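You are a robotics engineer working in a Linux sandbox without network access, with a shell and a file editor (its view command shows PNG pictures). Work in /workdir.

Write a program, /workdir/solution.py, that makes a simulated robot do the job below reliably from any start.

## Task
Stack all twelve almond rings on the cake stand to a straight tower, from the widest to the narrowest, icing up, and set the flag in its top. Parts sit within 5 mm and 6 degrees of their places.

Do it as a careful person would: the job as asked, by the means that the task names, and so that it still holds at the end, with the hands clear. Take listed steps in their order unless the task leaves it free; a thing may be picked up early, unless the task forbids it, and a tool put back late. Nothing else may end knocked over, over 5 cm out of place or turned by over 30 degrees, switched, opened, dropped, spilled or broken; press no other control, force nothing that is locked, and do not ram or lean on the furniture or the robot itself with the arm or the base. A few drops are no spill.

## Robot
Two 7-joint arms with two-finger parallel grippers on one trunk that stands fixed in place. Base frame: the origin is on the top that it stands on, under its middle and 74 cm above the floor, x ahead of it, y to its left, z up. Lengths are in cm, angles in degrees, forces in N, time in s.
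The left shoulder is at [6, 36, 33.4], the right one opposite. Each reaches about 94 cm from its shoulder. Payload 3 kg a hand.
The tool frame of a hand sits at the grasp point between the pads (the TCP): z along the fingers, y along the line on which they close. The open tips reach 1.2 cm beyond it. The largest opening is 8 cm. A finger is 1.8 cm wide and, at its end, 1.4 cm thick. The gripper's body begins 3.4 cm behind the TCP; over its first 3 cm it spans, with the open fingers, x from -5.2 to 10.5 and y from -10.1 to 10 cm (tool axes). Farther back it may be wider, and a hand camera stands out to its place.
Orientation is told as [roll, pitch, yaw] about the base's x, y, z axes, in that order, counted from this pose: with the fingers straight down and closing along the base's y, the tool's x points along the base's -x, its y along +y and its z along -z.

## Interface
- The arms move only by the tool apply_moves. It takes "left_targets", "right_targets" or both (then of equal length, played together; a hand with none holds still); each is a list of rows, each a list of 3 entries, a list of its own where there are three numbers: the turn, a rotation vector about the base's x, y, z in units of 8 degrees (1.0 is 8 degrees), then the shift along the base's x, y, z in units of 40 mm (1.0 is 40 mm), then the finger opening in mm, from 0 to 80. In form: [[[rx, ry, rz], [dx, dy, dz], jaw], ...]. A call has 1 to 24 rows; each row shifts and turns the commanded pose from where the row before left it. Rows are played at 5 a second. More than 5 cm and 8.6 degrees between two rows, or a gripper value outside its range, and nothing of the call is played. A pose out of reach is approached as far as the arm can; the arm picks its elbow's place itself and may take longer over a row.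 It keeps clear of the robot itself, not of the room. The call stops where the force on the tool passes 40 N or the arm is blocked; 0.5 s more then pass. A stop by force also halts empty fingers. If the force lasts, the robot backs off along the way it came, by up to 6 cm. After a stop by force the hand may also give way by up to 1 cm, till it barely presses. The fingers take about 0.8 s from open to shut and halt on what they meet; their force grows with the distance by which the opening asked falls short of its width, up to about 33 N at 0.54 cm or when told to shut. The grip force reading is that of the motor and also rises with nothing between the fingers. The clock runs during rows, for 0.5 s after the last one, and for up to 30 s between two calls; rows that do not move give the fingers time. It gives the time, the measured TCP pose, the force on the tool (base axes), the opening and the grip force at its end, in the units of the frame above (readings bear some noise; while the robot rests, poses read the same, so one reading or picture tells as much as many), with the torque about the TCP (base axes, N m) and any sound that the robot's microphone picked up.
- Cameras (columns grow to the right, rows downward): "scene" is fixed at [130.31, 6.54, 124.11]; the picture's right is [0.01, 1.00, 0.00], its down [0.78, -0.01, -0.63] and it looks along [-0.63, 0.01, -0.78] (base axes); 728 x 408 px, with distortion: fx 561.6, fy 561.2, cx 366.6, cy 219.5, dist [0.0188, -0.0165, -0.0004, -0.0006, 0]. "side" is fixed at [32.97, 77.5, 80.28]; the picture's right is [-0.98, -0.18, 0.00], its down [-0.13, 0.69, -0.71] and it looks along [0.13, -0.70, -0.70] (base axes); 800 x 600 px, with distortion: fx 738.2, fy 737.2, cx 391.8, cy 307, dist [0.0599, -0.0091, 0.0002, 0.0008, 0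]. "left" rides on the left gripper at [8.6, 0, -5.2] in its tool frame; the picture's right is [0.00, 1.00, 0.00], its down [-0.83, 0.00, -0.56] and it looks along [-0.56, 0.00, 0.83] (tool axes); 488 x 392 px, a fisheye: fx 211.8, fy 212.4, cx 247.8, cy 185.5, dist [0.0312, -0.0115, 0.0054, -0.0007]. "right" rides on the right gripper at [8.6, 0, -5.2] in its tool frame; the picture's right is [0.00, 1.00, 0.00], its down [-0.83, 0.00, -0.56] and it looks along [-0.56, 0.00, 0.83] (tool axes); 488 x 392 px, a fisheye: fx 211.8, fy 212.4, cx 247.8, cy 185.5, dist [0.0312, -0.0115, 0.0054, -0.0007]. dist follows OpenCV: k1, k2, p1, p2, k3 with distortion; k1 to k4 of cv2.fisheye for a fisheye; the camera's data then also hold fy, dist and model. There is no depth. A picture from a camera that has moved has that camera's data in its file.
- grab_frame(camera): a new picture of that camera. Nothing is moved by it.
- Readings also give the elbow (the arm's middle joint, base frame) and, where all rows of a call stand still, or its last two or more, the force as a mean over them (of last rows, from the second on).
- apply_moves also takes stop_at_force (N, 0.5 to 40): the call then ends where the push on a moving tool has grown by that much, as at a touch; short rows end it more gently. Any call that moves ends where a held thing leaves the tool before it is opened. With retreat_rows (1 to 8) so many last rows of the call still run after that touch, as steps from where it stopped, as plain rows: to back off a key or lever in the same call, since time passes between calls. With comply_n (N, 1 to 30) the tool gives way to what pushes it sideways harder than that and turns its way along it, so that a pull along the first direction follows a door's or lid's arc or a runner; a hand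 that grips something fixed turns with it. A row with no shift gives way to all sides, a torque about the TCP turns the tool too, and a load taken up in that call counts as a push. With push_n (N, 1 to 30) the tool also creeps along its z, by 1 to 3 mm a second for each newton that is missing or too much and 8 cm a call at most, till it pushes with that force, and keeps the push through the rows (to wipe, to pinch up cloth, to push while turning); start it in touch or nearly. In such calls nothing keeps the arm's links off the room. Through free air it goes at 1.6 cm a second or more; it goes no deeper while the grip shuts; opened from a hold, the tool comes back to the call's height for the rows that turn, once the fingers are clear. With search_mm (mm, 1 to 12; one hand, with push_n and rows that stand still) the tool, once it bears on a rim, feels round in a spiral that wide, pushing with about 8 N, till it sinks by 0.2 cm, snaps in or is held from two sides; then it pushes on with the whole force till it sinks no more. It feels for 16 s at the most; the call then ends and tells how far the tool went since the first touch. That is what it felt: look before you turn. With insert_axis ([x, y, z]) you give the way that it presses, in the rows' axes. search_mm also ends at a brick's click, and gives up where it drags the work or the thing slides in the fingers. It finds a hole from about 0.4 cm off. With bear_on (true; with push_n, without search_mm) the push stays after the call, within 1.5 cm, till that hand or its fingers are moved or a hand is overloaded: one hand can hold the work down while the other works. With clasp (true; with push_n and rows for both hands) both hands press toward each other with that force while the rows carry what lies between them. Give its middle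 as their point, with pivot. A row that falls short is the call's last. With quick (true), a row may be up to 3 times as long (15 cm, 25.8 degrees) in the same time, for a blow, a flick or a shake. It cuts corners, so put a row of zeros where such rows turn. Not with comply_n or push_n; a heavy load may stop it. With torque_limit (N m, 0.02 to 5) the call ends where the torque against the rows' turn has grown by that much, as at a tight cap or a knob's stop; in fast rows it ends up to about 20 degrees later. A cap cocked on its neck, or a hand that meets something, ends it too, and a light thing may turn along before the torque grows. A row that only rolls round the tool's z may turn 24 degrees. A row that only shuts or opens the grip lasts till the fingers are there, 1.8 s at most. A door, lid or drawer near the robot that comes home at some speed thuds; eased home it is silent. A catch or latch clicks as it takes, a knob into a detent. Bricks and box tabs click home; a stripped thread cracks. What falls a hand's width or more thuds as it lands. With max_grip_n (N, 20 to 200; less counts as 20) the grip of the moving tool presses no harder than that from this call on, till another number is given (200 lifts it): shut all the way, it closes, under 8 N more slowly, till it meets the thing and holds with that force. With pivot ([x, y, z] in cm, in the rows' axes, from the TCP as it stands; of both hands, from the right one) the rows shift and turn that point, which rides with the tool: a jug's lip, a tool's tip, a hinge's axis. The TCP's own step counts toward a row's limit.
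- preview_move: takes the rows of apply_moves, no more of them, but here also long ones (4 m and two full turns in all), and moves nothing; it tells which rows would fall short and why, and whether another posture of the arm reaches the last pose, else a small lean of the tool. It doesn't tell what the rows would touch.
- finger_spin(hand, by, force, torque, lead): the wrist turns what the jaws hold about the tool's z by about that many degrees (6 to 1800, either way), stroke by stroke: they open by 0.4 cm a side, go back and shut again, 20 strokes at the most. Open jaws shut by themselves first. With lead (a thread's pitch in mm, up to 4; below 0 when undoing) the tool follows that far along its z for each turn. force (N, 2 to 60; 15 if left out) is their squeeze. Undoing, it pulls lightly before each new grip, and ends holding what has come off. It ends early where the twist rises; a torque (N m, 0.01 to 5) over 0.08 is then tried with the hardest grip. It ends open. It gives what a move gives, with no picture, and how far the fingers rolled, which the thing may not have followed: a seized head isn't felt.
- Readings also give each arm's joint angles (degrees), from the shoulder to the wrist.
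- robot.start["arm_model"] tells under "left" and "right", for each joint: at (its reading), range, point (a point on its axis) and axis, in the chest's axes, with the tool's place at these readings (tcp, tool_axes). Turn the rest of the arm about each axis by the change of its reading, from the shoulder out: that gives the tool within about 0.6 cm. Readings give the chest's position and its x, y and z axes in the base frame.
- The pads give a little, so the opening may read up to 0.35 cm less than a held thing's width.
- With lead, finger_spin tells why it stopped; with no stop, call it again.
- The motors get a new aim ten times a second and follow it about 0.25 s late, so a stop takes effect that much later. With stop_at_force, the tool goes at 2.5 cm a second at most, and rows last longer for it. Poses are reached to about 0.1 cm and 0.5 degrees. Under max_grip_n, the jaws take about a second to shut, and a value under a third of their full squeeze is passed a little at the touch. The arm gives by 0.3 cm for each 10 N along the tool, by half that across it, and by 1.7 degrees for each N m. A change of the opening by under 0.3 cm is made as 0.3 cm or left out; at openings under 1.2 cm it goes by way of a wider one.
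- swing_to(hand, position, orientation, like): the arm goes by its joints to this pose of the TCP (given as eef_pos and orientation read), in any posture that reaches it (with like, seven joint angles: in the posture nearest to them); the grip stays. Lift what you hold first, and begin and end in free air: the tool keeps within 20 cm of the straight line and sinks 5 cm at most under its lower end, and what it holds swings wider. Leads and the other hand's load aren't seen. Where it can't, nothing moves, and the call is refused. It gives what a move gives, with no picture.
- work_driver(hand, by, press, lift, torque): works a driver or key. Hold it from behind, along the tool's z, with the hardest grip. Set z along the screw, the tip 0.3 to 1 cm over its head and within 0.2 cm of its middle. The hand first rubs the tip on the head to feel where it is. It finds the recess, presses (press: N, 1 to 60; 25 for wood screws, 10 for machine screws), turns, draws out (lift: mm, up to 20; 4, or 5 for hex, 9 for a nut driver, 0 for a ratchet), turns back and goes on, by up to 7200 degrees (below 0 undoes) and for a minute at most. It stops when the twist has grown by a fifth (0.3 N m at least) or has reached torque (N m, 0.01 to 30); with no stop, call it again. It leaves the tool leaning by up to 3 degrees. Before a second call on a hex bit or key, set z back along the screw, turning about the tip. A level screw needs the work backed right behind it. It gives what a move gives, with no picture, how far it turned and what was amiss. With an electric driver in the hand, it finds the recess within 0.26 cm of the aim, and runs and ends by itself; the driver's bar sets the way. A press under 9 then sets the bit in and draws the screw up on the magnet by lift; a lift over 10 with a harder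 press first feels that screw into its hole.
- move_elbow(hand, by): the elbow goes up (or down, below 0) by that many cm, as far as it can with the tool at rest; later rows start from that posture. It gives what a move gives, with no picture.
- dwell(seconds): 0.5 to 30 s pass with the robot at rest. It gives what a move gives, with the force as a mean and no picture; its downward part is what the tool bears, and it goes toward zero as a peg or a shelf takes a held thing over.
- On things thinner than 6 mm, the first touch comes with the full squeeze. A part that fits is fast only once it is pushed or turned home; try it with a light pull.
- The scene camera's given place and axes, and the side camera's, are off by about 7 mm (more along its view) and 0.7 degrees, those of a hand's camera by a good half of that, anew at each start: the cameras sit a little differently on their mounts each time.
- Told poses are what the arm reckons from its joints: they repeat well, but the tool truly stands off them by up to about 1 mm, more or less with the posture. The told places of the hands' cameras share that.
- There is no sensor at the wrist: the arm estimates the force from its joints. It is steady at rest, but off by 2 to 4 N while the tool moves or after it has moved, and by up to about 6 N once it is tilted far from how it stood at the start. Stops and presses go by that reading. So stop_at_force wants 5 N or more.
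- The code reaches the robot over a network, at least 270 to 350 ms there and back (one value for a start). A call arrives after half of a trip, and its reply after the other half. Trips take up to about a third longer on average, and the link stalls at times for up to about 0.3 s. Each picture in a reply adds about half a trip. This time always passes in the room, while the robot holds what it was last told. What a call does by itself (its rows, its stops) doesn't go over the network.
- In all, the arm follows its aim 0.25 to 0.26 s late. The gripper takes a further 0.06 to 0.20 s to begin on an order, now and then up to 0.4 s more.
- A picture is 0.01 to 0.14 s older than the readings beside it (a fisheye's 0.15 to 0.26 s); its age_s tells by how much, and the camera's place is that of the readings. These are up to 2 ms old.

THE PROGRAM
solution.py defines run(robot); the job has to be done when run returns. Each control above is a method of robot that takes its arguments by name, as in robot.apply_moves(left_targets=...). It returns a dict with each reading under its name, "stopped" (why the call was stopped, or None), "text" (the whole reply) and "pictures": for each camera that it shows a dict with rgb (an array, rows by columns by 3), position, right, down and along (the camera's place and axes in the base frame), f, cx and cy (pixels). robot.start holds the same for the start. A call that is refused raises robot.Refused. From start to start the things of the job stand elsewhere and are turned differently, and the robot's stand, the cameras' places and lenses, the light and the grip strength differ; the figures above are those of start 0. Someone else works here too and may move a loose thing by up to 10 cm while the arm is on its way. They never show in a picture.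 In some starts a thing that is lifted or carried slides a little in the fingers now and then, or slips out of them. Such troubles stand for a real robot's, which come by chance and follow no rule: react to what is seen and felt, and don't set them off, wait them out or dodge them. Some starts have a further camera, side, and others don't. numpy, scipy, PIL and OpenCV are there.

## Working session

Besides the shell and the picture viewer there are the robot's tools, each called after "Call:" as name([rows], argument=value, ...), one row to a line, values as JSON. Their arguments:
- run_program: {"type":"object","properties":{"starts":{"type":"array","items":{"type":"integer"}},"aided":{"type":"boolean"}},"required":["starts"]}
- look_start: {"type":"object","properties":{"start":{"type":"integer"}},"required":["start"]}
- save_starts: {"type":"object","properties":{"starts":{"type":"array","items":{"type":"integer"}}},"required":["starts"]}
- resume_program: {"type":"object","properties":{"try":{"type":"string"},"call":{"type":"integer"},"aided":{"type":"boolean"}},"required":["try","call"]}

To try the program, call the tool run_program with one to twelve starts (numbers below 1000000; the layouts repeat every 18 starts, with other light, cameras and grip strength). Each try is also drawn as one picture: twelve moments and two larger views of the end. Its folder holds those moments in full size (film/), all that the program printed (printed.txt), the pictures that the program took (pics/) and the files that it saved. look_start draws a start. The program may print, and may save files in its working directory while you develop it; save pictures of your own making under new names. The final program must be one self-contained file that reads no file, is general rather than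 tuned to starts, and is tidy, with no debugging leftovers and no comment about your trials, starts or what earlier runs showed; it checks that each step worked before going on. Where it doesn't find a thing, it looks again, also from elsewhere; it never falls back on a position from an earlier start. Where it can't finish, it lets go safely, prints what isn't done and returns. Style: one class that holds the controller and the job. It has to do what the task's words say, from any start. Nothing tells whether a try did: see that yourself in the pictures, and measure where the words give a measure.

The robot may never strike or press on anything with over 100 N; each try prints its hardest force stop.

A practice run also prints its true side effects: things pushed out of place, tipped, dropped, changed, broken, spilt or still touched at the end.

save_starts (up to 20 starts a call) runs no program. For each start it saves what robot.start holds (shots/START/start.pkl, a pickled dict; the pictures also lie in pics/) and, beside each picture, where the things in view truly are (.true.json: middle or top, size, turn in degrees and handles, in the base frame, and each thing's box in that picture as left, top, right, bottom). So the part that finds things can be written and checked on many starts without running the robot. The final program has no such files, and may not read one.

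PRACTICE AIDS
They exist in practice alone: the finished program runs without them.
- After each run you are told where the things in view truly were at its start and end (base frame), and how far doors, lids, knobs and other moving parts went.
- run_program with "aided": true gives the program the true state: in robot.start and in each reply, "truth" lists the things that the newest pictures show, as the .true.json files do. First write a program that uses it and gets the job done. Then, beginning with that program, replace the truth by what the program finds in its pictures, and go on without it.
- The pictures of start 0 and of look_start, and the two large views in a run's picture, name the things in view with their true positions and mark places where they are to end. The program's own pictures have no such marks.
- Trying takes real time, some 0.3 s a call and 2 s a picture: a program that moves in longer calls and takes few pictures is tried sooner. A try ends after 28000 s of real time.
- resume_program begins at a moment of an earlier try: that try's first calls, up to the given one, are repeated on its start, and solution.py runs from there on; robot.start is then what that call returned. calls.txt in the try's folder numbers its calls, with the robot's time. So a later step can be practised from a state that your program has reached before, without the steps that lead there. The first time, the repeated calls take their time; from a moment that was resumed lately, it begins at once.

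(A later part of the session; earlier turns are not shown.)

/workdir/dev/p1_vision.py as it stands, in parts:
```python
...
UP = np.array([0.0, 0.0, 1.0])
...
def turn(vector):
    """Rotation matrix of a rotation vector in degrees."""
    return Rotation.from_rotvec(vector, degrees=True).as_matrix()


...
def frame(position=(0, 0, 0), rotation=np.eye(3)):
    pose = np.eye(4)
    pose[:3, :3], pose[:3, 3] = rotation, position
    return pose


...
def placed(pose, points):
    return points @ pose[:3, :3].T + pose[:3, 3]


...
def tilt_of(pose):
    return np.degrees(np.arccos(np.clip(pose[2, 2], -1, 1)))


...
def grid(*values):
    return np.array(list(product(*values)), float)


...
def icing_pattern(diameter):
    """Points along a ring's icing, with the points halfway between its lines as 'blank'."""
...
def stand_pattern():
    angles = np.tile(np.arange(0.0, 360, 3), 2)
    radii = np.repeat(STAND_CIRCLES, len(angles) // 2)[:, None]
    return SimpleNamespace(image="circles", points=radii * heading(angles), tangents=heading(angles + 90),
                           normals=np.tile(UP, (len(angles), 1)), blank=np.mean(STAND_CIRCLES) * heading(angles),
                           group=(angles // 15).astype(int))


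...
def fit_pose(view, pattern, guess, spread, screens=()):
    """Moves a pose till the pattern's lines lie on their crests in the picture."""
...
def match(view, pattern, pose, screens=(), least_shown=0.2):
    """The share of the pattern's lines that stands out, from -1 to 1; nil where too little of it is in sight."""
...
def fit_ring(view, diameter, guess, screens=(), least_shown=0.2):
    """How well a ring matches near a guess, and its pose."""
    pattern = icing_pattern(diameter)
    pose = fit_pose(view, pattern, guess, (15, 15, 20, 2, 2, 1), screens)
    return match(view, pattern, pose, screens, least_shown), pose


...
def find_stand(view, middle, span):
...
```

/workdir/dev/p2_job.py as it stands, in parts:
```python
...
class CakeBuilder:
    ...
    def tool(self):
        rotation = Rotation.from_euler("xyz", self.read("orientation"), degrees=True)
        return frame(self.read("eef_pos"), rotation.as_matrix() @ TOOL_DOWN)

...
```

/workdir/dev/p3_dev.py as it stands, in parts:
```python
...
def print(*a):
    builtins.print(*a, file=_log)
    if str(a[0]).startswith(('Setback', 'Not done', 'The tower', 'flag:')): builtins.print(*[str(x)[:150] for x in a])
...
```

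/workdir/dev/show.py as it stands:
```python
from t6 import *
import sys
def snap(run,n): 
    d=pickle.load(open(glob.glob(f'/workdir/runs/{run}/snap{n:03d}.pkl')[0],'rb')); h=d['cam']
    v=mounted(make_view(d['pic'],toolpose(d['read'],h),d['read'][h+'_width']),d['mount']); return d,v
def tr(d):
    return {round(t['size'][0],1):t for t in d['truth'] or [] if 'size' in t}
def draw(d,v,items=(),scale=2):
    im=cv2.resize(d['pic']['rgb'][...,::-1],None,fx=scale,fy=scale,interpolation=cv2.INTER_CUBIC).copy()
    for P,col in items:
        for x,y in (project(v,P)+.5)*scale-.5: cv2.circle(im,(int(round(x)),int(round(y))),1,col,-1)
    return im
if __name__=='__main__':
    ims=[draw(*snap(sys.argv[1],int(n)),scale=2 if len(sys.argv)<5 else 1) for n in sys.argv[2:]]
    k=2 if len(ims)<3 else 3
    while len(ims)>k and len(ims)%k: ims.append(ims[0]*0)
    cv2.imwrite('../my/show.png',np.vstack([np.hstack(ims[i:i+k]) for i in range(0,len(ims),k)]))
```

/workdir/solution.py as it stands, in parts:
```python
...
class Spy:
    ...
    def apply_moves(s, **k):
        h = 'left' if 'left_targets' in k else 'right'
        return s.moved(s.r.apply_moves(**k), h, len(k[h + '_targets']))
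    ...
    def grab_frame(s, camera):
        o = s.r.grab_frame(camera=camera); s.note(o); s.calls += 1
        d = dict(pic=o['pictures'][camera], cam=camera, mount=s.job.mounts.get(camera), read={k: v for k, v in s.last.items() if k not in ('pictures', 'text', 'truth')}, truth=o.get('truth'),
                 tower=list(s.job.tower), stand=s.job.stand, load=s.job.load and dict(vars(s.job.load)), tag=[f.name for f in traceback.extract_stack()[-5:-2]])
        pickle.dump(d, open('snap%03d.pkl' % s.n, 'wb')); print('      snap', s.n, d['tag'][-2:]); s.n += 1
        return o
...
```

Call:
run_program(starts=[1,4,12,14], aided=true)

```text
start 1: the program ran to its end; ended at 670 s after 652 calls; force stops 1, the hardest at 40 N; side effects: ringcake ring8 broken; picture: runs/011_start1/film.png
truly, at the start (base frame, cm): china cake stand middle [37.1, 6.7, 1.7], turned 45.0 degrees; almond ring middle [9.5, -14.3, 1.1], turned 46.0 degrees; almond ring middle [59.5, 33.7, 1.1], turned 79.0 degrees; almond ring middle [29.4, -13.6, 1.1], turned 120.0 degrees; almond ring middle [59.2, 14.1, 1.1], turned 153.0 degrees; almond ring middle [70.6, 23.5, 1.1], turned -170.0 degrees; almond ring middle [19.2, -2.0, 1.1], turned -129.0 degrees; almond ring middle [47.6, 25.8, 1.1], turned -96.0 degrees; almond ring middle [19.1, -26.5, 1.1], turned -55.0 degrees; almond ring middle [9.5, -14.3, 1.1], turned -18.0 degrees; almond ring middle [59.5, 33.7, 1.1], turned 15.0 degrees; almond ring middle [29.4, -13.6, 1.1], turned 56.0 degrees; almond ring middle [59.2, 14.1, 1.1], turned 89.0 degrees; marzipan top with flag middle [50.4, 16.8, 4.2], turned 52.0 degrees; almond ring tray middle [58.7, 23.9, 0.7], turned 42.0 degrees
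truly, at the end (base frame, cm): china cake stand middle [37.1, 6.7, 1.7], turned 45.0 degrees; almond ring middle [37.0, 6.7, 4.1], turned 100.0 degrees; almond ring middle [37.0, 6.7, 5.4], turned 30.0 degrees; almond ring middle [37.1, 6.7, 6.7], turned 139.0 degrees; almond ring middle [37.1, 6.7, 8.0], turned 133.0 degrees; almond ring middle [37.0, 6.7, 9.3], turned 154.0 degrees; almond ring middle [37.1, 6.7, 10.6], turned -108.0 degrees; almond ring middle [37.2, 6.6, 11.9], turned -130.0 degrees; almond ring middle [37.1, 6.7, 13.2], turned -47.0 degrees; almond ring middle [1576.8, -219.2, -6073.3], turned -23.0 degrees; almond ring middle [59.8, 33.8, 1.1], turned 15.0 degrees; almond ring middle [29.9, -13.5, 1.1], turned 56.0 degrees; almond ring middle [58.9, 13.7, 1.1], turned 89.0 degrees; marzipan top with flag middle [50.4, 16.8, 4.2], turned 52.0 degrees; almond ring sheet middle [18.9, -14.0, 0.4], turned 46.0 degrees
Setback: the move was cut short (stopped in row 4 (left hand): the force on the tool passed its limit at 40 N (the readings are from after the stop); 
Setback: the search found nothing.
Setback: the search found nothing.
Setback: the search found nothing.
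Setback: the search found nothing.
Setback: the search found nothing.
Not done: 4 rings aren't stacked and the flag isn't set.

start 4: the program ran to its end; ended at 239 s after 149 calls; force stops 0; side effects: none; picture: runs/011_start4/film.png
truly, at the start (base frame, cm): china cake stand middle [37.9, 6.4, 1.7], turned 51.0 degrees; almond ring middle [8.6, -15.4, 1.1], turned 48.0 degrees; almond ring middle [60.0, 36.8, 1.1], turned 81.0 degrees; almond ring middle [28.5, -13.9, 1.1], turned 122.0 degrees; almond ring middle [60.4, 17.1, 1.1], turned 155.0 degrees; almond ring middle [71.5, 27.0, 1.1], turned -168.0 degrees; almond ring middle [17.8, -2.7, 1.1], turned -127.0 degrees; almond ring middle [48.4, 28.3, 1.1], turned -94.0 degrees; almond ring middle [18.8, -29.2, 1.1], turned 118.0 degrees; almond ring middle [8.6, -15.4, 1.1], turned -16.0 degrees; almond ring middle [60.0, 36.8, 1.1], turned 17.0 degrees; almond ring middle [28.5, -13.9, 1.1], turned 58.0 degrees; almond ring middle [60.4, 17.1, 1.1], turned 91.0 degrees; marzipan top with flag middle [51.6, 19.5, 4.2], turned 54.0 degrees; almond ring tray middle [59.6, 26.9, 0.7], turned 44.0 degrees
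truly, at the end (base frame, cm): china cake stand middle [37.9, 6.4, 1.7], turned 51.0 degrees; almond ring middle [8.6, -15.4, 1.1], turned 48.0 degrees; almond ring middle [60.0, 36.8, 1.1], turned 81.0 degrees; almond ring middle [28.5, -13.9, 1.1], turned 122.0 degrees; almond ring middle [60.4, 17.1, 1.1], turned 155.0 degrees; almond ring middle [71.5, 27.0, 1.1], turned -168.0 degrees; almond ring middle [17.8, -2.7, 1.1], turned -127.0 degrees; almond ring middle [48.4, 28.3, 1.1], turned -94.0 degrees; almond ring middle [18.8, -29.2, 1.1], turned 118.0 degrees; almond ring middle [8.6, -15.4, 1.1], turned -16.0 degrees; almond ring middle [60.0, 36.8, 1.1], turned 17.0 degrees; almond ring middle [28.5, -13.9, 1.1], turned 58.0 degrees; almond ring middle [60.4, 17.1, 1.1], turned 91.0 degrees; marzipan top with flag middle [51.6, 19.5, 4.2], turned 54.0 degrees; almond ring tray middle [59.6, 26.9, 0.7], turned 44.0 degrees; almond ring sheet middle [18.0, -14.8, 0.4], turned 48.0 degrees
Setback: the stand wasn't seen often enough to check the camera.
Setback: the looks at the stand don't agree.
Setback: the stand wasn't seen often enough to check the camera.
Setback: the stand wasn't seen often enough to check the camera.
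Setback: the stand wasn't seen often enough to check the camera.
Setback: the stand wasn't seen often enough to check the camera.
Not done: 12 rings aren't stacked and the flag isn't set.

start 12: the program ran to its end; ended at 453 s after 293 calls; force stops 0; side effects: none; picture: runs/011_start12/film.png
truly, at the start (base frame, cm): china cake stand middle [36.0, -12.7, 1.7], turned 129.0 degrees; almond ring middle [60.3, -39.9, 1.1], turned 130.0 degrees; almond ring middle [9.6, 11.9, 1.1], turned 175.0 degrees; almond ring middle [61.6, -20.0, 1.1], turned -156.0 degrees; almond ring middle [29.2, 13.4, 1.1], turned -111.0 degrees; almond ring middle [18.7, 23.9, 1.1], turned -74.0 degrees; almond ring middle [49.0, -29.0, 1.1], turned -45.0 degrees; almond ring middle [18.8, 0.8, 1.1], turned 0.0 degrees; almond ring middle [72.1, -29.9, 1.1], turned 127.0 degrees; almond ring middle [60.3, -39.9, 1.1], turned 66.0 degrees; almond ring middle [9.6, 11.9, 1.1], turned 111.0 degrees; almond ring middle [61.6, -20.0, 1.1], turned 140.0 degrees; almond ring middle [29.2, 13.4, 1.1], turned -175.0 degrees; marzipan top with flag middle [27.4, 4.5, 4.2], turned 148.0 degrees; almond ring sheet middle [60.9, -30.4, 0.4], turned 130.0 degrees
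truly, at the end (base frame, cm): china cake stand middle [36.0, -12.7, 1.7], turned 129.0 degrees; almond ring middle [35.9, -12.8, 4.1], turned 165.0 degrees; almond ring middle [35.9, -12.7, 5.4], turned 125.0 degrees; almond ring middle [35.9, -12.8, 6.7], turned -135.0 degrees; almond ring middle [35.9, -12.8, 8.0], turned -128.0 degrees; almond ring middle [36.1, -12.7, 9.3], turned -115.0 degrees; almond ring middle [36.0, -12.7, 10.5], turned -17.0 degrees; almond ring middle [36.1, -12.8, 11.8], turned -10.0 degrees; almond ring middle [36.0, -12.7, 13.1], turned 168.0 degrees; almond ring middle [36.1, -12.7, 14.4], turned 104.0 degrees; almond ring middle [36.1, -12.8, 15.7], turned 60.0 degrees; almond ring middle [36.0, -12.6, 17.0], turned 164.0 degrees; almond ring middle [36.0, -12.6, 18.3], turned 110.0 degrees; marzipan top with flag middle [35.2, -11.3, 21.8], turned 120.0 degrees; almond ring sheet middle [60.9, -30.4, 0.4], turned 130.0 degrees
truly, parts that move: pink cake box left front ear turns from 90 (shut) to 0 (open) degrees: -0 at the start, -0 to -0 on the way, -0 at the end; pink cake box right front ear turns from 90 (shut) to 0 (open) degrees: -0 at the start, -0 to -0 on the way, -0 at the end
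flag: 0.07 cm off [ 0.04 -0.03  0.05]
The tower stands and the flag is set.

start 14: the program ran to its end; ended at 665 s after 842 calls; force stops 0; side effects: none; picture: runs/011_start14/film.png
truly, at the start (base frame, cm): china cake stand middle [37.1, 6.7, 1.7], turned 45.0 degrees; almond ring middle [8.7, -14.2, 1.1], turned 39.0 degrees; almond ring middle [58.9, 34.2, 1.1], turned 92.0 degrees; almond ring middle [28.6, -15.8, 1.1], turned 113.0 degrees; almond ring middle [63.0, 15.0, 1.1], turned 166.0 degrees; almond ring middle [72.0, 26.8, 1.1], turned -157.0 degrees; almond ring middle [19.8, -3.1, 1.1], turned -136.0 degrees; almond ring middle [49.1, 23.7, 1.1], turned -83.0 degrees; almond ring middle [16.9, -27.4, 1.1], turned -62.0 degrees; almond ring middle [8.7, -14.2, 1.1], turned -25.0 degrees; almond ring middle [58.9, 34.2, 1.1], turned 28.0 degrees; almond ring middle [28.6, -15.8, 1.1], turned 49.0 degrees; almond ring middle [63.0, 15.0, 1.1], turned 102.0 degrees; marzipan top with flag middle [53.9, 15.6, 4.2], turned 65.0 degrees; almond ring tray middle [60.3, 24.4, 0.7], turned 55.0 degrees
truly, at the end (base frame, cm): china cake stand middle [37.1, 6.7, 1.7], turned 45.0 degrees; almond ring middle [37.1, 6.7, 4.1], turned 118.0 degrees; almond ring middle [37.1, 6.8, 5.4], turned 47.0 degrees; almond ring middle [37.1, 6.8, 6.7], turned 129.0 degrees; almond ring middle [37.1, 6.7, 8.0], turned 142.0 degrees; almond ring middle [37.1, 6.7, 9.3], turned 169.0 degrees; almond ring middle [37.2, 6.6, 10.5], turned -109.0 degrees; almond ring middle [37.1, 6.6, 11.8], turned -103.0 degrees; almond ring middle [37.3, 6.7, 13.1], turned 67.0 degrees; almond ring middle [37.1, 6.7, 14.4], turned -2.0 degrees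; almond ring middle [37.2, 6.6, 15.7], turned -10.0 degrees; almond ring middle [37.2, 6.6, 17.0], turned 61.0 degrees; almond ring middle [37.1, 6.8, 18.3], turned 85.0 degrees; marzipan top with flag middle [38.3, 7.9, 21.8], turned 45.0 degrees; almond ring sheet middle [18.2, -15.0, 0.4], turned 39.0 degrees
truly, parts that move: pink cake box left front ear turns from 90 (shut) to 0 (open) degrees: -0 at the start, -0 to -0 on the way, -0 at the end; pink cake box right front ear turns from 90 (shut) to 0 (open) degrees: -0 at the start, -0 to -0 on the way, -0 at the end
Setback: the move was cut short (out of reach).
flag: 0.15 cm off [-0.09  0.1   0.07]
The tower stands and the flag is set.
```

```bash
cd /workdir; grep -A22 "== ring 7.6" runs/011_start1/log.txt | head -26 | cut -c1-420; echo; sed -n 1,24p runs/011_start4/log.txt | cut -c1-200; cd dev; python3 show.py 011_start4 3 4 5 6 7 8
```

```text
== ring 7.6
      mv#416 t416 17 [8.6, -11.9, 11.38] [-0.1, -0.3, -160.8] w 2.51 0.0 F [1.0, 0.8, 1.2] q [4, 67, 82, 135, -78, 68, -26] pv 1
      snap 62 ['pick_ring', 'approach_ring']
      seen 7.6:0.95(9.4,-14.8,1.0) 6.8:0.94(59.5,33.9,1.3) 6.0:0.94(29.9,-13.8,1.4) 5.2:0.93(58.9,13.6,1.7) | stand [37.1  6.7] | flag (array([49.2, 15.5,  2. ]), 52, 0.93)
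      mv#419 t420 7 [7.52, -12.53, 3.23] [-0.2, 0.0, -141.1] w 2.51 0.1 F [0.7, -0.6, 1.1] q [12, 70, 70, 131, -87, 62, -3] pv 1
      snap 63 ['pick_ring', 'approach_ring']
      mv#421 t422 5 [7.53, -12.55, 1.72] [-0.2, 0.0, -141.2] w 2.51 0.1 F [0.5, -1.2, -0.9] q [13, 71, 68, 130, -88, 61, -2] pv 0
      TRUE 7.6 [9.4, -14.8, 1.1] -> [1576.8, -219.2, -6073.3] tilt 0 yaw -23.0
   !! 424.4 stopped in row 4 (left hand): the force on the tool passed its limit at 40 N (the readings are from after the stop); the commanded pose is now the measured one | heard crash | clock: 424.4
      mv#422 t424 4 [7.6, -12.63, 1.89] [-0.1, 0.0, -141.2] w 1.61 0.1 F [1.6, -0.1, -1.4] q [13, 71, 68, 130, -88, 61, -2] pv 0
Setback: the move was cut short (stopped in row 4 (left hand): the force on the tool passed its limit at 40 N (the readings are from after the stop); the commanded pose is now the measured one).
      mv#423 t426 3 [7.57, -12.68, 7.88] [-0.1, 0.0, -141.2] w 1.61 0.1 F [0.0, -3.7, -1.2] q [9, 67, 76, 133, -81, 65, -4] pv 0
== ring 7.6
      mv#425 t429 7 [8.39, -12.06, 10.8] [0.2, -0.2, -161.3] w 2.51 0.0 F [1.6, -0.8, -2.1] q [5, 67, 81, 134, -79, 67, -26] pv 1
      snap 64 ['pick_ring', 'approach_ring']
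      seen 6.8:0.94(59.5,33.9,1.3) 6.0:0.94(29.9,-13.8,1.4) 5.2:0.93(58.9,13.6,1.7) | stand [37.1  6.7] | flag (array([49.2, 15.5,  2. ]), 52, 0.93)
      mv#428 t434 17 [23.15, -5.28, 22.26] [0.0, 19.6, -106.8] w 2.51 0.0 F [-0.3, -1.4, -0.9] q [-13, 51, 94, 129, -54, 89, 4] pv 1
      snap 65 ['search', 'look_down_at']
      seen 6.8:0.94(59.5,33.9,1.3) 6.0:0.94(29.9,-13.8,1.4) 5.2:0.93(58.9,13.6,1.7) | stand [37.1  6.7] | flag (array([49.2, 15.5,  2. ]), 52, 0.93)
      pv left hand would fall short: row 7, 8, 9, 10, 11, 12 (row 7: the arm would meet the other arm; short by 0.6 cm and 0.0 degrees; no clear posture reaches the last pose from here)
      pv left hand would fall short: row 6, 7, 8, 9, 10, 11 (row 6: the arm would meet the other arm; short by 1.2 cm and 3.0 degrees; no clear posture reaches the last pose from here; it does with the tool turned by [-6.0, 29.0, 0.0] degrees about the base axes)
      pv left hand would fall short: row 12, 13 (row 12: the arm would meet the other arm; short by 1.7 cm and 2.0 degrees; no clear posture reaches the last pose from here; it does with the tool turned by [-28.0, -11.0, 0.0] degrees about the base axes)
      mv#435 t441 19 [30.93, -32.47, 22.23] [0.1, 20.0, -19.2] w 2.51 0.1 F [-1.2, -2.6, 0.8] q [38, 66, 61, 53, -36, 92, 63] pv 5
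      snap 66 ['search', 'look_down_at']
      seen 6.8:0.94(59.5,33.9,1.3) 6.0:0.94(29.9,-13.8,1.4) 5.2:0.93(58.9,13.6,1.7) | stand [37.1  6.7] | flag (array([49.2, 15.5,  2. ]), 52, 0.93)
      mv#438 t447 19 [33.88, -21.06, 22.27] [-0.1, 19.8, -105.0] w 2.51 0.1 F [-0.5, -2.4, -0.2] q [20, 55, 70, 86, -56, 95, -10] pv 1

      snap 0 ['next_step', 'survey']
      seen 13.2:0.76(60.7,36.4,1.1) 11.6:0.77(60.8,17.0,1.6) 10.8:0.70(71.2,26.6,2.1) 9.2:0.87(49.2,28.0,1.4) 6.8:0.82(60.4,36.1,1.8) 5.2:0.82(61.1,17.0,1.2) | stand [38.8  6.2] | flag (array([51.3, 1
      snap 1 ['next_step', 'survey']
      seen 13.2:0.76(60.7,36.4,1.1) 11.6:0.77(60.8,17.0,1.6) 10.8:0.70(71.2,26.6,2.1) 9.2:0.87(49.2,28.0,1.4) 6.8:0.82(60.4,36.1,1.8) 5.2:0.82(61.1,17.0,1.2) | stand [38.8  6.2] | flag (array([51.3, 1
      mv#3 t7 15 [68.83, -52.87, 34.97] [-0.2, 0.1, -15.2] w 8.01 0.2 F [-0.7, -0.2, -1.4] q [-7, 18, -9, 92, 3, 70, -2] pv 0
      mv#5 t13 23 [39.08, -0.06, 22.21] [0.2, 20.0, -87.1] w 2.42 0.1 F [-1.7, -1.4, 2.3] q [28, 8, 24, 125, -16, 66, -26] pv 1
      snap 2 ['search', 'look_down_at']
      seen 13.2:0.76(60.7,36.4,1.1) 11.6:0.88(60.0,16.4,0.8) 10.8:0.70(71.2,26.6,2.1) 10.0:0.88(18.3,-2.9,1.0) 9.2:0.87(49.2,28.0,1.4) 7.6:0.73(10.0,-14.6,1.7) 6.8:0.82(60.4,36.1,1.8) 5.2:0.91(59.7,16
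      mv#8 t18 12 [57.4, 16.22, 22.23] [-0.3, 19.9, -61.6] w 2.42 0.0 F [0.1, -2.4, -0.1] q [14, 17, 11, 111, -16, 70, -28] pv 1
      snap 3 ['search', 'look_down_at']
      seen 13.2:0.88(60.2,36.2,0.5) 11.6:0.92(60.5,16.6,0.5) 10.8:0.90(71.4,26.4,0.7) 10.0:0.88(18.3,-2.9,1.0) 9.2:0.92(48.7,27.7,0.7) 7.6:0.73(10.0,-14.6,1.7) 6.8:0.90(60.1,35.9,0.9) 5.2:0.92(60.4,16
      mv#11 t24 15 [23.78, 15.53, 22.23] [-0.1, 19.9, -84.4] w 2.42 0.1 F [-0.5, -2.1, -0.7] q [34, -32, 22, 164, 1, 64, -34] pv 1
      snap 4 ['search', 'look_down_at']
      seen 13.2:0.88(60.2,36.2,0.5) 11.6:0.92(60.5,16.6,0.5) 10.8:0.90(71.4,26.4,0.7) 10.0:0.88(18.3,-2.9,1.0) 9.2:0.92(48.7,27.7,0.7) 7.6:0.73(10.0,-14.6,1.7) 6.8:0.90(60.1,35.9,0.9) 5.2:0.92(60.4,16
      mv#14 t29 14 [20.58, -15.15, 22.2] [-0.1, 20.1, -114.1] w 2.42 0.1 F [0.6, -1.4, -1.0] q [44, 17, 36, 115, -22, 70, -23] pv 1
      snap 5 ['search', 'look_down_at']
      seen 14.0:0.91(8.4,-15.6,0.6) 13.2:0.88(60.2,36.2,0.5) 12.4:0.92(28.1,-14.2,0.5) 11.6:0.92(60.5,16.6,0.5) 10.8:0.90(71.4,26.4,0.7) 10.0:0.92(17.6,-3.1,0.6) 9.2:0.92(48.7,27.7,0.7) 7.6:0.91(8.5,-
      mv#17 t36 21 [36.76, 6.44, 14.05] [-0.2, 0.0, -7.3] w 2.42 0.2 F [1.1, -1.5, -0.4] q [23, 1, 20, 152, 0, 28, 37] pv 1
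      snap 6 ['next_step', 'calibrate']
      mv#20 t40 13 [45.23, 7.03, 13.28] [-0.3, 33.9, -42.3] w 2.42 0.1 F [-0.3, -2.3, 0.8] q [21, 27, 17, 112, -9, 77, 2] pv 1
      snap 7 ['next_step', 'calibrate']
      mv#23 t43 9 [31.2, 2.47, 11.85] [20.4, 14.6, -64.6] w 2.42 0.1 F [-0.8, -4.0, 2.2] q [35, 9, 24, 143, -36, 48, 21] pv 1
      snap 8 ['next_step', 'calibrate']
      mv#26 t48 15 [46.52, 3.21, 11.8] [-20.4, 14.8, -110.1] w 2.42 0.0 F [0.1, -2.1, -0.1] q [18, 29, 24, 113, -18, 67, -54] pv 1
```

View /workdir/my/show.png

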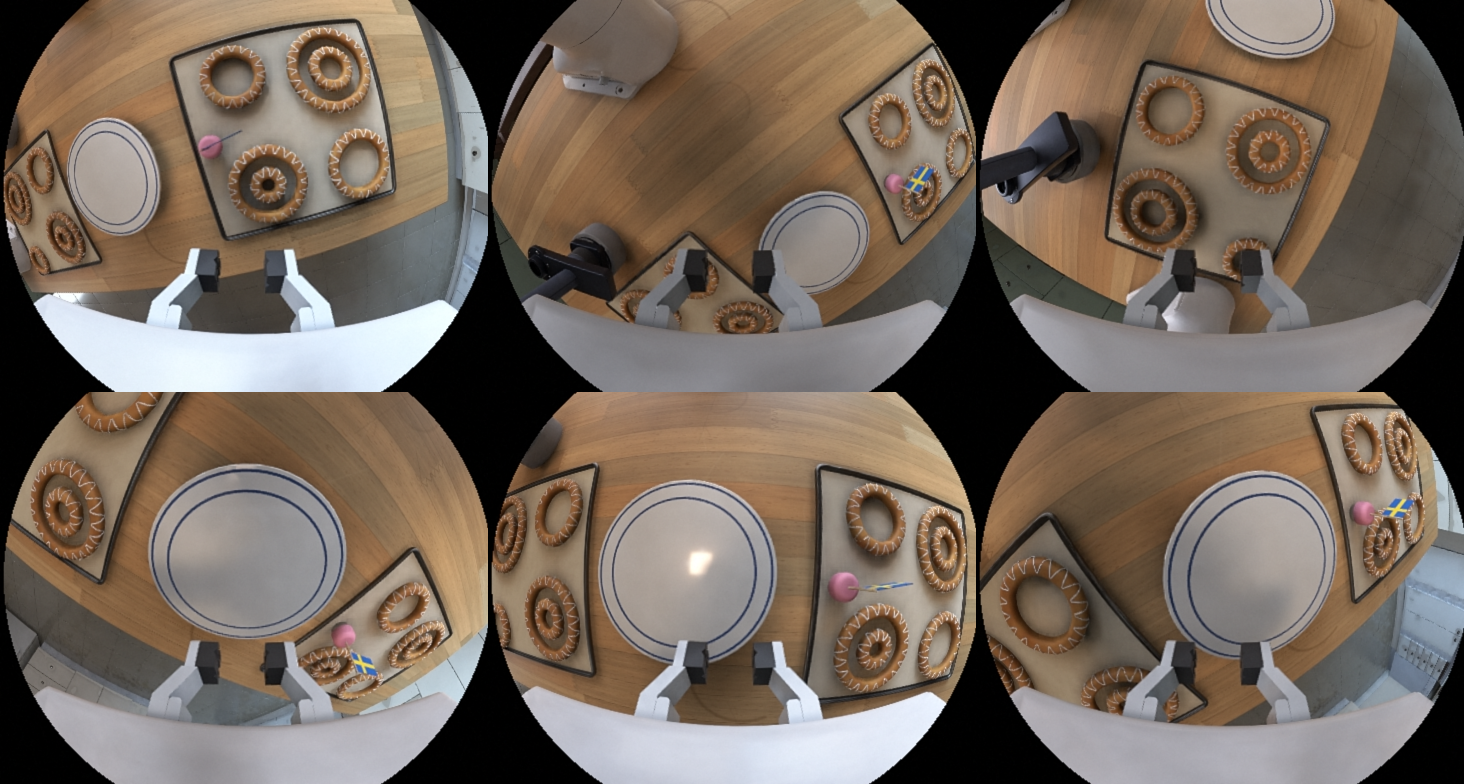

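```bash
cd /workdir/dev; python3 - <<'EOF'
from show import *
for n in range(6,12):
    d,v=snap('011_start4',n); q,p=find_stand(v,d['stand'][:3,3],3)
    p2=fit_pose(v,stand_pattern(),p,(5,5,.001,2,2,1)); p3=fit_pose(v,stand_pattern(),p2,(5,5,.001,2,2,1))
    plane=frame((*d['stand'][:2,3],3.4-.6)); 
    print(n,round(q,2),p[:3,3].round(2),'free',round(match(v,stand_pattern(),p2),2),p2[:3,3].round(2),round(tilt_of(p2),1),round(match(v,stand_pattern(),p3),2),p3[:3,3].round(2))
d,v=snap('011_start1',63); t=tr(d)[7.6]
q,p=fit_ring(v,7.6,frame(t['centre'],turn(UP*t['yaw']))); print(q,p[:3,3],tilt_of(p),t, d['mount'])
tl=v.tool.copy(); tl[2,3]=1.72
cv2.imwrite('../my/show.png',draw(d,v,[(placed(p,icing_pattern(7.6).points),(0,255,0)),(placed(tl,grid(np.linspace(-.9,.9,9),(-2.65,-1.25,1.25,2.65),[1.2])),(0,0,255))],2))
EOF
grep -n "^ *42[0-3]" ../runs/011_start1/calls.txt | cut -c1-300; grep "grip " ../runs/011_start1/log.txt ../runs/011_start1[24]/log.txt | awk '{print $3,$4,$5}' | tr '\n' ';'
```

```text
6 0.63 [38.11  6.14  3.33] free 0.68 [38.15  6.13  2.87] 3.8 0.68 [38.15  6.12  2.87]
7 1.0 [38.06  6.01  2.5 ] free 1.0 [38.04  6.02  2.52] 0.3 1.0 [38.04  6.02  2.52]
8 0.67 [37.51  5.84  3.15] free 0.65 [37.6   5.75  2.68] 3.8 0.65 [37.6   5.75  2.66]
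9 1.0 [37.41  6.06  2.74] free 1.0 [37.41  6.07  2.76] 0.3 1.0 [37.41  6.07  2.76]
10 1.0 [37.63  6.51  2.55] free 1.0 [37.64  6.52  2.55] 0.3 1.0 [37.64  6.52  2.55]
11 0.59 [38.07  6.7   3.25] free 0.64 [38.01  6.71  2.76] 4.5 0.64 [38.01  6.7   2.75]
0.9744431972503662 [  9.39695766 -14.77672663   0.98256891] 0.6524368353336797 {'name': 'almond ring', 'centre': [9.4, -14.8, 1.1], 'size': [7.6, 7.6, 1.3], 'yaw': -19.0, 'tilt': 0, 'foot_top_z': [0.4, 1.7]} [-0.03381019  0.13673613  0.16588833  0.10447734  0.24370059 -0.24231175]
420:420 420.2 s grab_frame
421:421 422.2 s apply_moves
422:422 424.4 s apply_moves
423:423 425.9 s apply_moves
1.47 1.63 6.6;1.48 1.63 8.6;1.48 1.61 6.8;1.49 1.59 5.1;1.46 1.59 5.3;1.5 1.68 8.3;1.51 1.68 7.5;1.53 1.66 8.0;1.55 1.63 3.9;1.5 1.63 5.1;1.47 1.61 7.7;1.47 1.6 5.7;1.48 1.64 12.3;1.48 1.6 7.8;1.49 1.67 7.1;1.5 1.67 12.5;1.51 1.62 6.3;1.53 1.67 6.0;1.55 1.69 5.2;1.52 1.69 7.9;1.58 1.75 6.4;6.57 6.73 5.6;5.77 5.96 8.5;4.97 5.15 8.0;0.24 20.8 ;1.47 1.6 5.2;1.44 1.6 6.0;1.48 1.6 3.1;1.42 1.56 5.2;1.39 1.56 5.4;1.48 1.6 3.7;1.43 1.6 5.2;1.4 1.56 8.2;1.49 1.66 8.7;1.5 1.66 8.3;1.51 1.68 5.8;1.53 1.68 8.2;1.55 1.66 5.0;1.52 1.64 8.0;1.58 1.68 3.9;1.53 1.66 5.7;6.57 6.72 8.3;5.77 5.96 7.8;4.97 5.14 5.0;4.93 5.12 8.2;0.24 17.2 ;
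```

View /workdir/my/show.png

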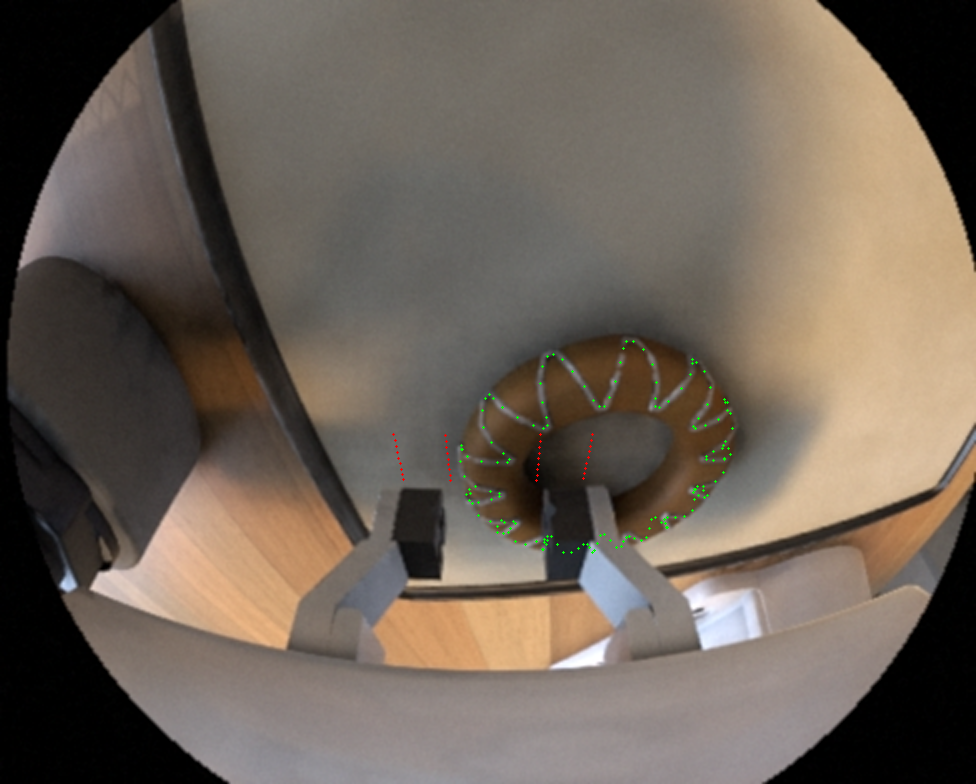

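```bash
cd /workdir; cat > dev/e10.py <<'EOF'
def run(robot):
    print(robot.start['text'][:900])
    for k in range(2):
        o=robot.apply_moves(left_targets=[[[0,0,0],[0,0,0],15.78]]*4,max_grip_n=20)
        print(o['text'][:700])
    robot.grab_frame(camera='left')
EOF
cp dev/e10.py solution.py; cd dev; python3 show.py 011_start1 64
```

```text
(no output)
```

Call:
resume_program(try="011_start1", call=421)

```text
start 1: the program ran to its end; ended at 427 s after 3 calls; force stops 0; side effects: ringcake ring8 is still touched; picture: runs/012_start1/film.png
truly, at the start (base frame, cm): china cake stand middle [37.1, 6.7, 1.7], turned 45.0 degrees; almond ring middle [9.5, -14.3, 1.1], turned 46.0 degrees; almond ring middle [59.5, 33.7, 1.1], turned 79.0 degrees; almond ring middle [29.4, -13.6, 1.1], turned 120.0 degrees; almond ring middle [59.2, 14.1, 1.1], turned 153.0 degrees; almond ring middle [70.6, 23.5, 1.1], turned -170.0 degrees; almond ring middle [19.2, -2.0, 1.1], turned -129.0 degrees; almond ring middle [47.6, 25.8, 1.1], turned -96.0 degrees; almond ring middle [19.1, -26.5, 1.1], turned -55.0 degrees; almond ring middle [9.5, -14.3, 1.1], turned -18.0 degrees; almond ring middle [59.5, 33.7, 1.1], turned 15.0 degrees; almond ring middle [29.4, -13.6, 1.1], turned 56.0 degrees; almond ring middle [59.2, 14.1, 1.1], turned 89.0 degrees; marzipan top with flag middle [50.4, 16.8, 4.2], turned 52.0 degrees; almond ring tray middle [58.7, 23.9, 0.7], turned 42.0 degrees
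truly, at the end (base frame, cm): china cake stand middle [37.1, 6.7, 1.7], turned 45.0 degrees; almond ring middle [37.0, 6.7, 4.1], turned 100.0 degrees; almond ring middle [37.0, 6.7, 5.4], turned 30.0 degrees; almond ring middle [37.1, 6.7, 6.7], turned 139.0 degrees; almond ring middle [37.1, 6.7, 8.0], turned 133.0 degrees; almond ring middle [37.0, 6.7, 9.3], turned 154.0 degrees; almond ring middle [37.1, 6.7, 10.6], turned -108.0 degrees; almond ring middle [37.2, 6.6, 11.9], turned -130.0 degrees; almond ring middle [37.1, 6.7, 13.2], turned -47.0 degrees; almond ring middle [9.2, -14.9, 1.1], turned -21.0 degrees; almond ring middle [59.8, 33.8, 1.1], turned 15.0 degrees; almond ring middle [29.9, -13.6, 1.1], turned 56.0 degrees; almond ring middle [58.9, 13.7, 1.1], turned 89.0 degrees; marzipan top with flag middle [50.4, 16.8, 4.2], turned 52.0 degrees; almond ring sheet middle [19.0, -14.1, 0.4], turned 46.0 degrees; pink cake box left outer wall middle [20.4, -1.6, -35.9], turned to 0.0 degrees (shut 90.0, open 0.0)
truly, parts that move: pink cake box left outer wall turns from 90 (shut) to 0 (open) degrees: 0 at the start, 0 to 0 on the way, 0 at the end
clock: 422.2
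left_eef_pos: [7.54, -12.56, 1.71]
left_orientation: [-0.2, 0.0, -141.2]
left_force: [0.5, -1.2, -0.9]
left_ft_torque: [0.14, 0.14, 0.23]
left_width: 2.51
left_finger_force: 0.1
left_joint angles: [13.3, 70.9, 67.8, 130.0, -88.3, 61.0, -2.2]
left_elbow: [34.31, 21.49, 40.8]
right_eef_pos: [68.74, -52.83, 34.98]
right_orientation: [0.1, 0.0, -15.1]
right_force: [0.4, 0.3, 2.1]
right_ft_torque: [-0.04, 0.05, 0.0]
right_width: 8.0
right_finger_force: 0.0
right_joint angles: [-7.1, 17.4, -9.1, 92.9, 3.0, 70.0, -1.7]
right_elbow: [22.9, -39.4, 61.11]
left joints allow a turn about the tool's z of: [200.0, -120.0]
chest position: [0.01, -0.0, 33.41]
chest axes: [[1.0, 0.0, 0.0], [0.0, 1.0, 0.0], [0.0, 0.0, 1.0]]
clock: 424.4
left_eef_pos: [7.55, -12.51, 1.71]
left_orientation: [-0.2, 0.0, -141.2]
left_force: [-0.9, -0.5, -1.0]
left_mean force: [-0.65, -0.67, -1.05]
left_ft_torque: [0.04, 0.0, 0.17]
left_width: 1.68
left_finger_force: 4.7
left_joint angles: [13.2, 70.8, 67.8, 130.0, -88.3, 61.0, -2.2]
left_elbow: [34.31, 21.49, 40.8]
right_eef_pos: [68.74, -52.83, 34.98]
right_orientation: [0.1, 0.0, -15.1]
right_force: [0.4, 0.0, 2.2]
right_mean force: [0.43, 0.19, 2.12]
right_ft_torque: [-0.01, 0.05, 0.01]
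right_width: 8.0
right_finger_force: 0.0
right_joint angles: [-7.1, 17.4, -9.1, 92.9, 3.0, 70.0, -1.7]
right_elbow: [22.9, -39.4, 61.11]
left joints allow a turn about the tool's z of: [200.0, -1
clock: 426.0
left_eef_pos: [7.55, -12.52, 1.71]
left_orientation: [-0.2, 0.0, -141.2]
left_force: [-0.8, -0.6, -0.9]
left_mean force: [-0.95, -0.56, -1.05]
left_ft_torque: [0.05, -0.01, 0.16]
left_width: 1.68
left_finger_force: 4.8
left_joint angles: [13.2, 70.8, 67.8, 130.0, -88.3, 61.0, -2.2]
left_elbow: [34.31, 21.49, 40.8]
right_eef_pos: [68.74, -52.83, 34.98]
right_orientation: [0.1, 0.0, -15.1]
right_force: [0.3, 0.2, 2.1]
right_mean force: [0.46, 0.2, 2.16]
right_ft_torque: [-0.03, 0.03, 0.01]
right_width: 8.0
right_finger_force: 0.1
right_joint angles: [-7.1, 17.4, -9.1, 92.9, 3.0, 70.0, -1.7]
right_elbow: [22.9, -39.4, 61.11]
left joints allow a turn about the tool's z of: [200.0, -
```

View /workdir/my/show.png

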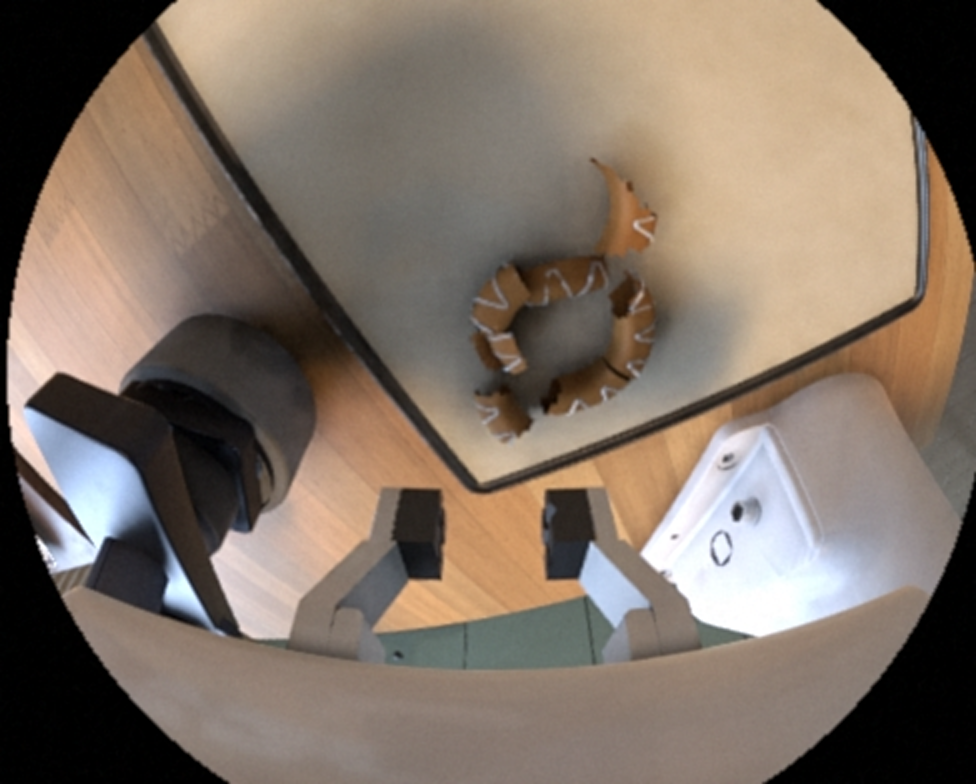

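```bash
cd /workdir; cat > dev/e10.py <<'EOF'
import numpy as np
def run(robot):
    rng=np.random.default_rng(1); out=[]
    a=np.radians(-141.2); ex=np.array([np.cos(a),np.sin(a),0]); ey=np.array([-np.sin(a),np.cos(a),0]); last=np.zeros(3)
    for k in range(70):
        o=robot.apply_moves(left_targets=[[[0,0,0],[0,0,0],15.78]]*4,max_grip_n=20)
        out.append('%.2f/%.0f'%(o['left_width'],o['left_finger_force']))
        if o['stopped'] or o.get('heard') or o['left_finger_force']<1:
            print(k,o['text'][:300],last); 
            if o.get('heard'): break
        off=ey*rng.uniform(-.15,.15)+ex*rng.uniform(-.1,.1)
        robot.apply_moves(left_targets=[[[0,0,0],[0,0,0],25.1]]*3+[[[0,0,0],list((off-last)/4),25.1]],max_grip_n=20); last=off
    print(' '.join(out))
EOF
cp dev/e10.py solution.py
```

```text
(no output)
```

Call:
resume_program(try="011_start1", call=421)

```text
start 1: the program ran to its end; ended at 425 s after 1 calls; force stops 1, the hardest at 40 N; side effects: ringcake ring8 broken; picture: runs/013_start1/film.png
truly, at the start (base frame, cm): china cake stand middle [37.1, 6.7, 1.7], turned 45.0 degrees; almond ring middle [9.5, -14.3, 1.1], turned 46.0 degrees; almond ring middle [59.5, 33.7, 1.1], turned 79.0 degrees; almond ring middle [29.4, -13.6, 1.1], turned 120.0 degrees; almond ring middle [59.2, 14.1, 1.1], turned 153.0 degrees; almond ring middle [70.6, 23.5, 1.1], turned -170.0 degrees; almond ring middle [19.2, -2.0, 1.1], turned -129.0 degrees; almond ring middle [47.6, 25.8, 1.1], turned -96.0 degrees; almond ring middle [19.1, -26.5, 1.1], turned -55.0 degrees; almond ring middle [9.5, -14.3, 1.1], turned -18.0 degrees; almond ring middle [59.5, 33.7, 1.1], turned 15.0 degrees; almond ring middle [29.4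, -13.6, 1.1], turned 56.0 degrees; almond ring middle [59.2, 14.1, 1.1], turned 89.0 degrees; marzipan top with flag middle [50.4, 16.8, 4.2], turned 52.0 degrees; almond ring tray middle [58.7, 23.9, 0.7], turned 42.0 degrees
truly, at the end (base frame, cm): china cake stand middle [37.1, 6.7, 1.7], turned 45.0 degrees; almond ring middle [37.0, 6.7, 4.1], turned 100.0 degrees; almond ring middle [37.0, 6.7, 5.4], turned 30.0 degrees; almond ring middle [37.1, 6.7, 6.7], turned 139.0 degrees; almond ring middle [37.1, 6.7, 8.0], turned 133.0 degrees; almond ring middle [37.0, 6.7, 9.3], turned 154.0 degrees; almond ring middle [37.1, 6.7, 10.6], turned -108.0 degrees; almond ring middle [37.2, 6.6, 11.9], turned -130.0 degrees; almond ring middle [37.1, 6.7, 13.2], turned -47.0 degrees; almond ring middle [1576.8, -219.2, -6073.3], turned -23.0 degrees; almond ring middle [59.8, 33.8, 1.1], turned 15.0 degrees; almond ring middle [29.9, -13.5, 1.1], turned 56.0 degrees; almond ring middle [58.9, 13.7, 1.1], turned 89.0 degrees; marzipan top with flag middle [50.4, 16.8, 4.2], turned 52.0 degrees; almond ring sheet middle [18.9, -14.0, 0.4], turned 46.0 degrees; pink cake box left outer wall middle [20.4, -1.6, -35.9], turned to 0.0 degrees (shut 90.0, open 0.0)
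truly, parts that move: pink cake box left outer wall turns from 90 (shut) to 0 (open) degrees: 0 at the start, 0 to 0 on the way, 0 at the end
0 clock: 424.4
left_eef_pos: [7.59, -12.64, 1.89]
left_orientation: [-0.1, 0.0, -141.2]
left_force: [1.6, -0.1, -1.4]
left_mean force: [0.63, -1.12, -0.36]
left_ft_torque: [-0.03, 0.16, 0.11]
left_width: 1.61
left_finger_force: 0.0
left_joint angles: [13.3, 70.7, 68.0, 129.9, -88.2, 61.2, -2.2]
left_e [0. 0. 0.]
1.61/0
```

```bash
cd /workdir; cat > dev/e10.py <<'EOF'
import numpy as np
def run(robot):
    rng=np.random.default_rng(1)
    def jaw(v,n=4):
        o=robot.apply_moves(left_targets=[[[0,0,0],[0,0,0],v]]*n,max_grip_n=20)
        if o.get('heard'): print('BROKE at',v); raise SystemExit
        return '%.1f:%.2f/%.1f'%(v,o['left_width'],o['left_finger_force'])
    a=np.radians(-141.2); ex=np.array([np.cos(a),np.sin(a),0]); ey=np.array([-np.sin(a),np.cos(a),0])
    for dx in (0,.15,-.3,.3,-.15):
        robot.apply_moves(left_targets=[[[0,0,0],[0,0,0],25.1]]*3+[[[0,0,0],list(dx*ex/4),25.1]],max_grip_n=20)
        out=[]
        for v in (19,18,17.4,16.8,16.2,15.6):
            jaw(v+4,2); out.append(jaw(v))
        print(dx,' '.join(out),flush=True)
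    for v in (15,14.5,14,13.5,13,12.5,12,11.5,11):
        jaw(21,2); print(jaw(v),end=' ',flush=True)
EOF
cp dev/e10.py solution.py
```

```text
(no output)
```

Call:
resume_program(try="011_start1", call=421)

```text
start 1: the program ran to its end; ended at 564 s after 83 calls; force stops 0; side effects: ringcake ring8 is still touched; picture: runs/014_start1/film.png
truly, at the start (base frame, cm): china cake stand middle [37.1, 6.7, 1.7], turned 45.0 degrees; almond ring middle [9.5, -14.3, 1.1], turned 46.0 degrees; almond ring middle [59.5, 33.7, 1.1], turned 79.0 degrees; almond ring middle [29.4, -13.6, 1.1], turned 120.0 degrees; almond ring middle [59.2, 14.1, 1.1], turned 153.0 degrees; almond ring middle [70.6, 23.5, 1.1], turned -170.0 degrees; almond ring middle [19.2, -2.0, 1.1], turned -129.0 degrees; almond ring middle [47.6, 25.8, 1.1], turned -96.0 degrees; almond ring middle [19.1, -26.5, 1.1], turned -55.0 degrees; almond ring middle [9.5, -14.3, 1.1], turned -18.0 degrees; almond ring middle [59.5, 33.7, 1.1], turned 15.0 degrees; almond ring middle [29.4, -13.6, 1.1], turned 56.0 degrees; almond ring middle [59.2, 14.1, 1.1], turned 89.0 degrees; marzipan top with flag middle [50.4, 16.8, 4.2], turned 52.0 degrees; almond ring tray middle [58.7, 23.9, 0.7], turned 42.0 degrees
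truly, at the end (base frame, cm): china cake stand middle [37.1, 6.7, 1.7], turned 45.0 degrees; almond ring middle [37.0, 6.7, 4.1], turned 100.0 degrees; almond ring middle [37.0, 6.7, 5.4], turned 30.0 degrees; almond ring middle [37.1, 6.7, 6.7], turned 139.0 degrees; almond ring middle [37.1, 6.7, 8.0], turned 133.0 degrees; almond ring middle [37.0, 6.7, 9.3], turned 154.0 degrees; almond ring middle [37.1, 6.7, 10.6], turned -108.0 degrees; almond ring middle [37.2, 6.6, 11.9], turned -130.0 degrees; almond ring middle [37.1, 6.7, 13.2], turned -47.0 degrees; almond ring middle [9.2, -14.9, 1.1], turned -23.0 degrees; almond ring middle [59.8, 33.8, 1.1], turned 15.0 degrees; almond ring middle [29.9, -13.6, 1.1], turned 56.0 degrees; almond ring middle [58.9, 13.7, 1.1], turned 89.0 degrees; marzipan top with flag middle [50.4, 16.8, 4.2], turned 52.0 degrees; almond ring sheet middle [19.0, -14.1, 0.4], turned 46.0 degrees; pink cake box left outer wall middle [20.4, -1.6, -35.9], turned to 0.0 degrees (shut 90.0, open 0.0)
truly, parts that move: pink cake box left outer wall turns from 90 (shut) to 0 (open) degrees: 0 at the start, 0 to 0 on the way, 0 at the end
0 19.0:1.91/0.1 18.0:1.82/0.8 17.4:1.73/0.1 16.8:1.73/0.3 16.2:1.68/1.5 15.6:1.68/3.5
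0.15 19.0:1.98/0.0 18.0:1.77/0.0 17.4:1.77/0.9 16.8:1.68/0.5 16.2:1.68/3.9 15.6:1.68/4.3
-0.3 19.0:1.98/0.1 18.0:1.77/0.0 17.4:1.77/0.0 16.8:1.70/1.3 16.2:1.68/3.1 15.6:1.66/4.9
0.3 19.0:1.96/0.0 18.0:1.77/0.2 17.4:1.77/0.2 16.8:1.70/1.9 16.2:1.68/3.5 15.6:1.68/4.8
-0.15 19.0:1.89/0.0 18.0:1.77/0.1 17.4:1.77/0.1 16.8:1.68/0.4 16.2:1.68/3.0 15.6:1.68/4.3
15.0:1.66/8.4 14.5:1.63/11.1 14.0:1.63/11.2 13.5:1.63/14.6 13.0:1.61/18.4 12.5:1.61/18.8 12.0:1.61/19.2 11.5:1.61/18.0 11.0:1.61/18.3
```

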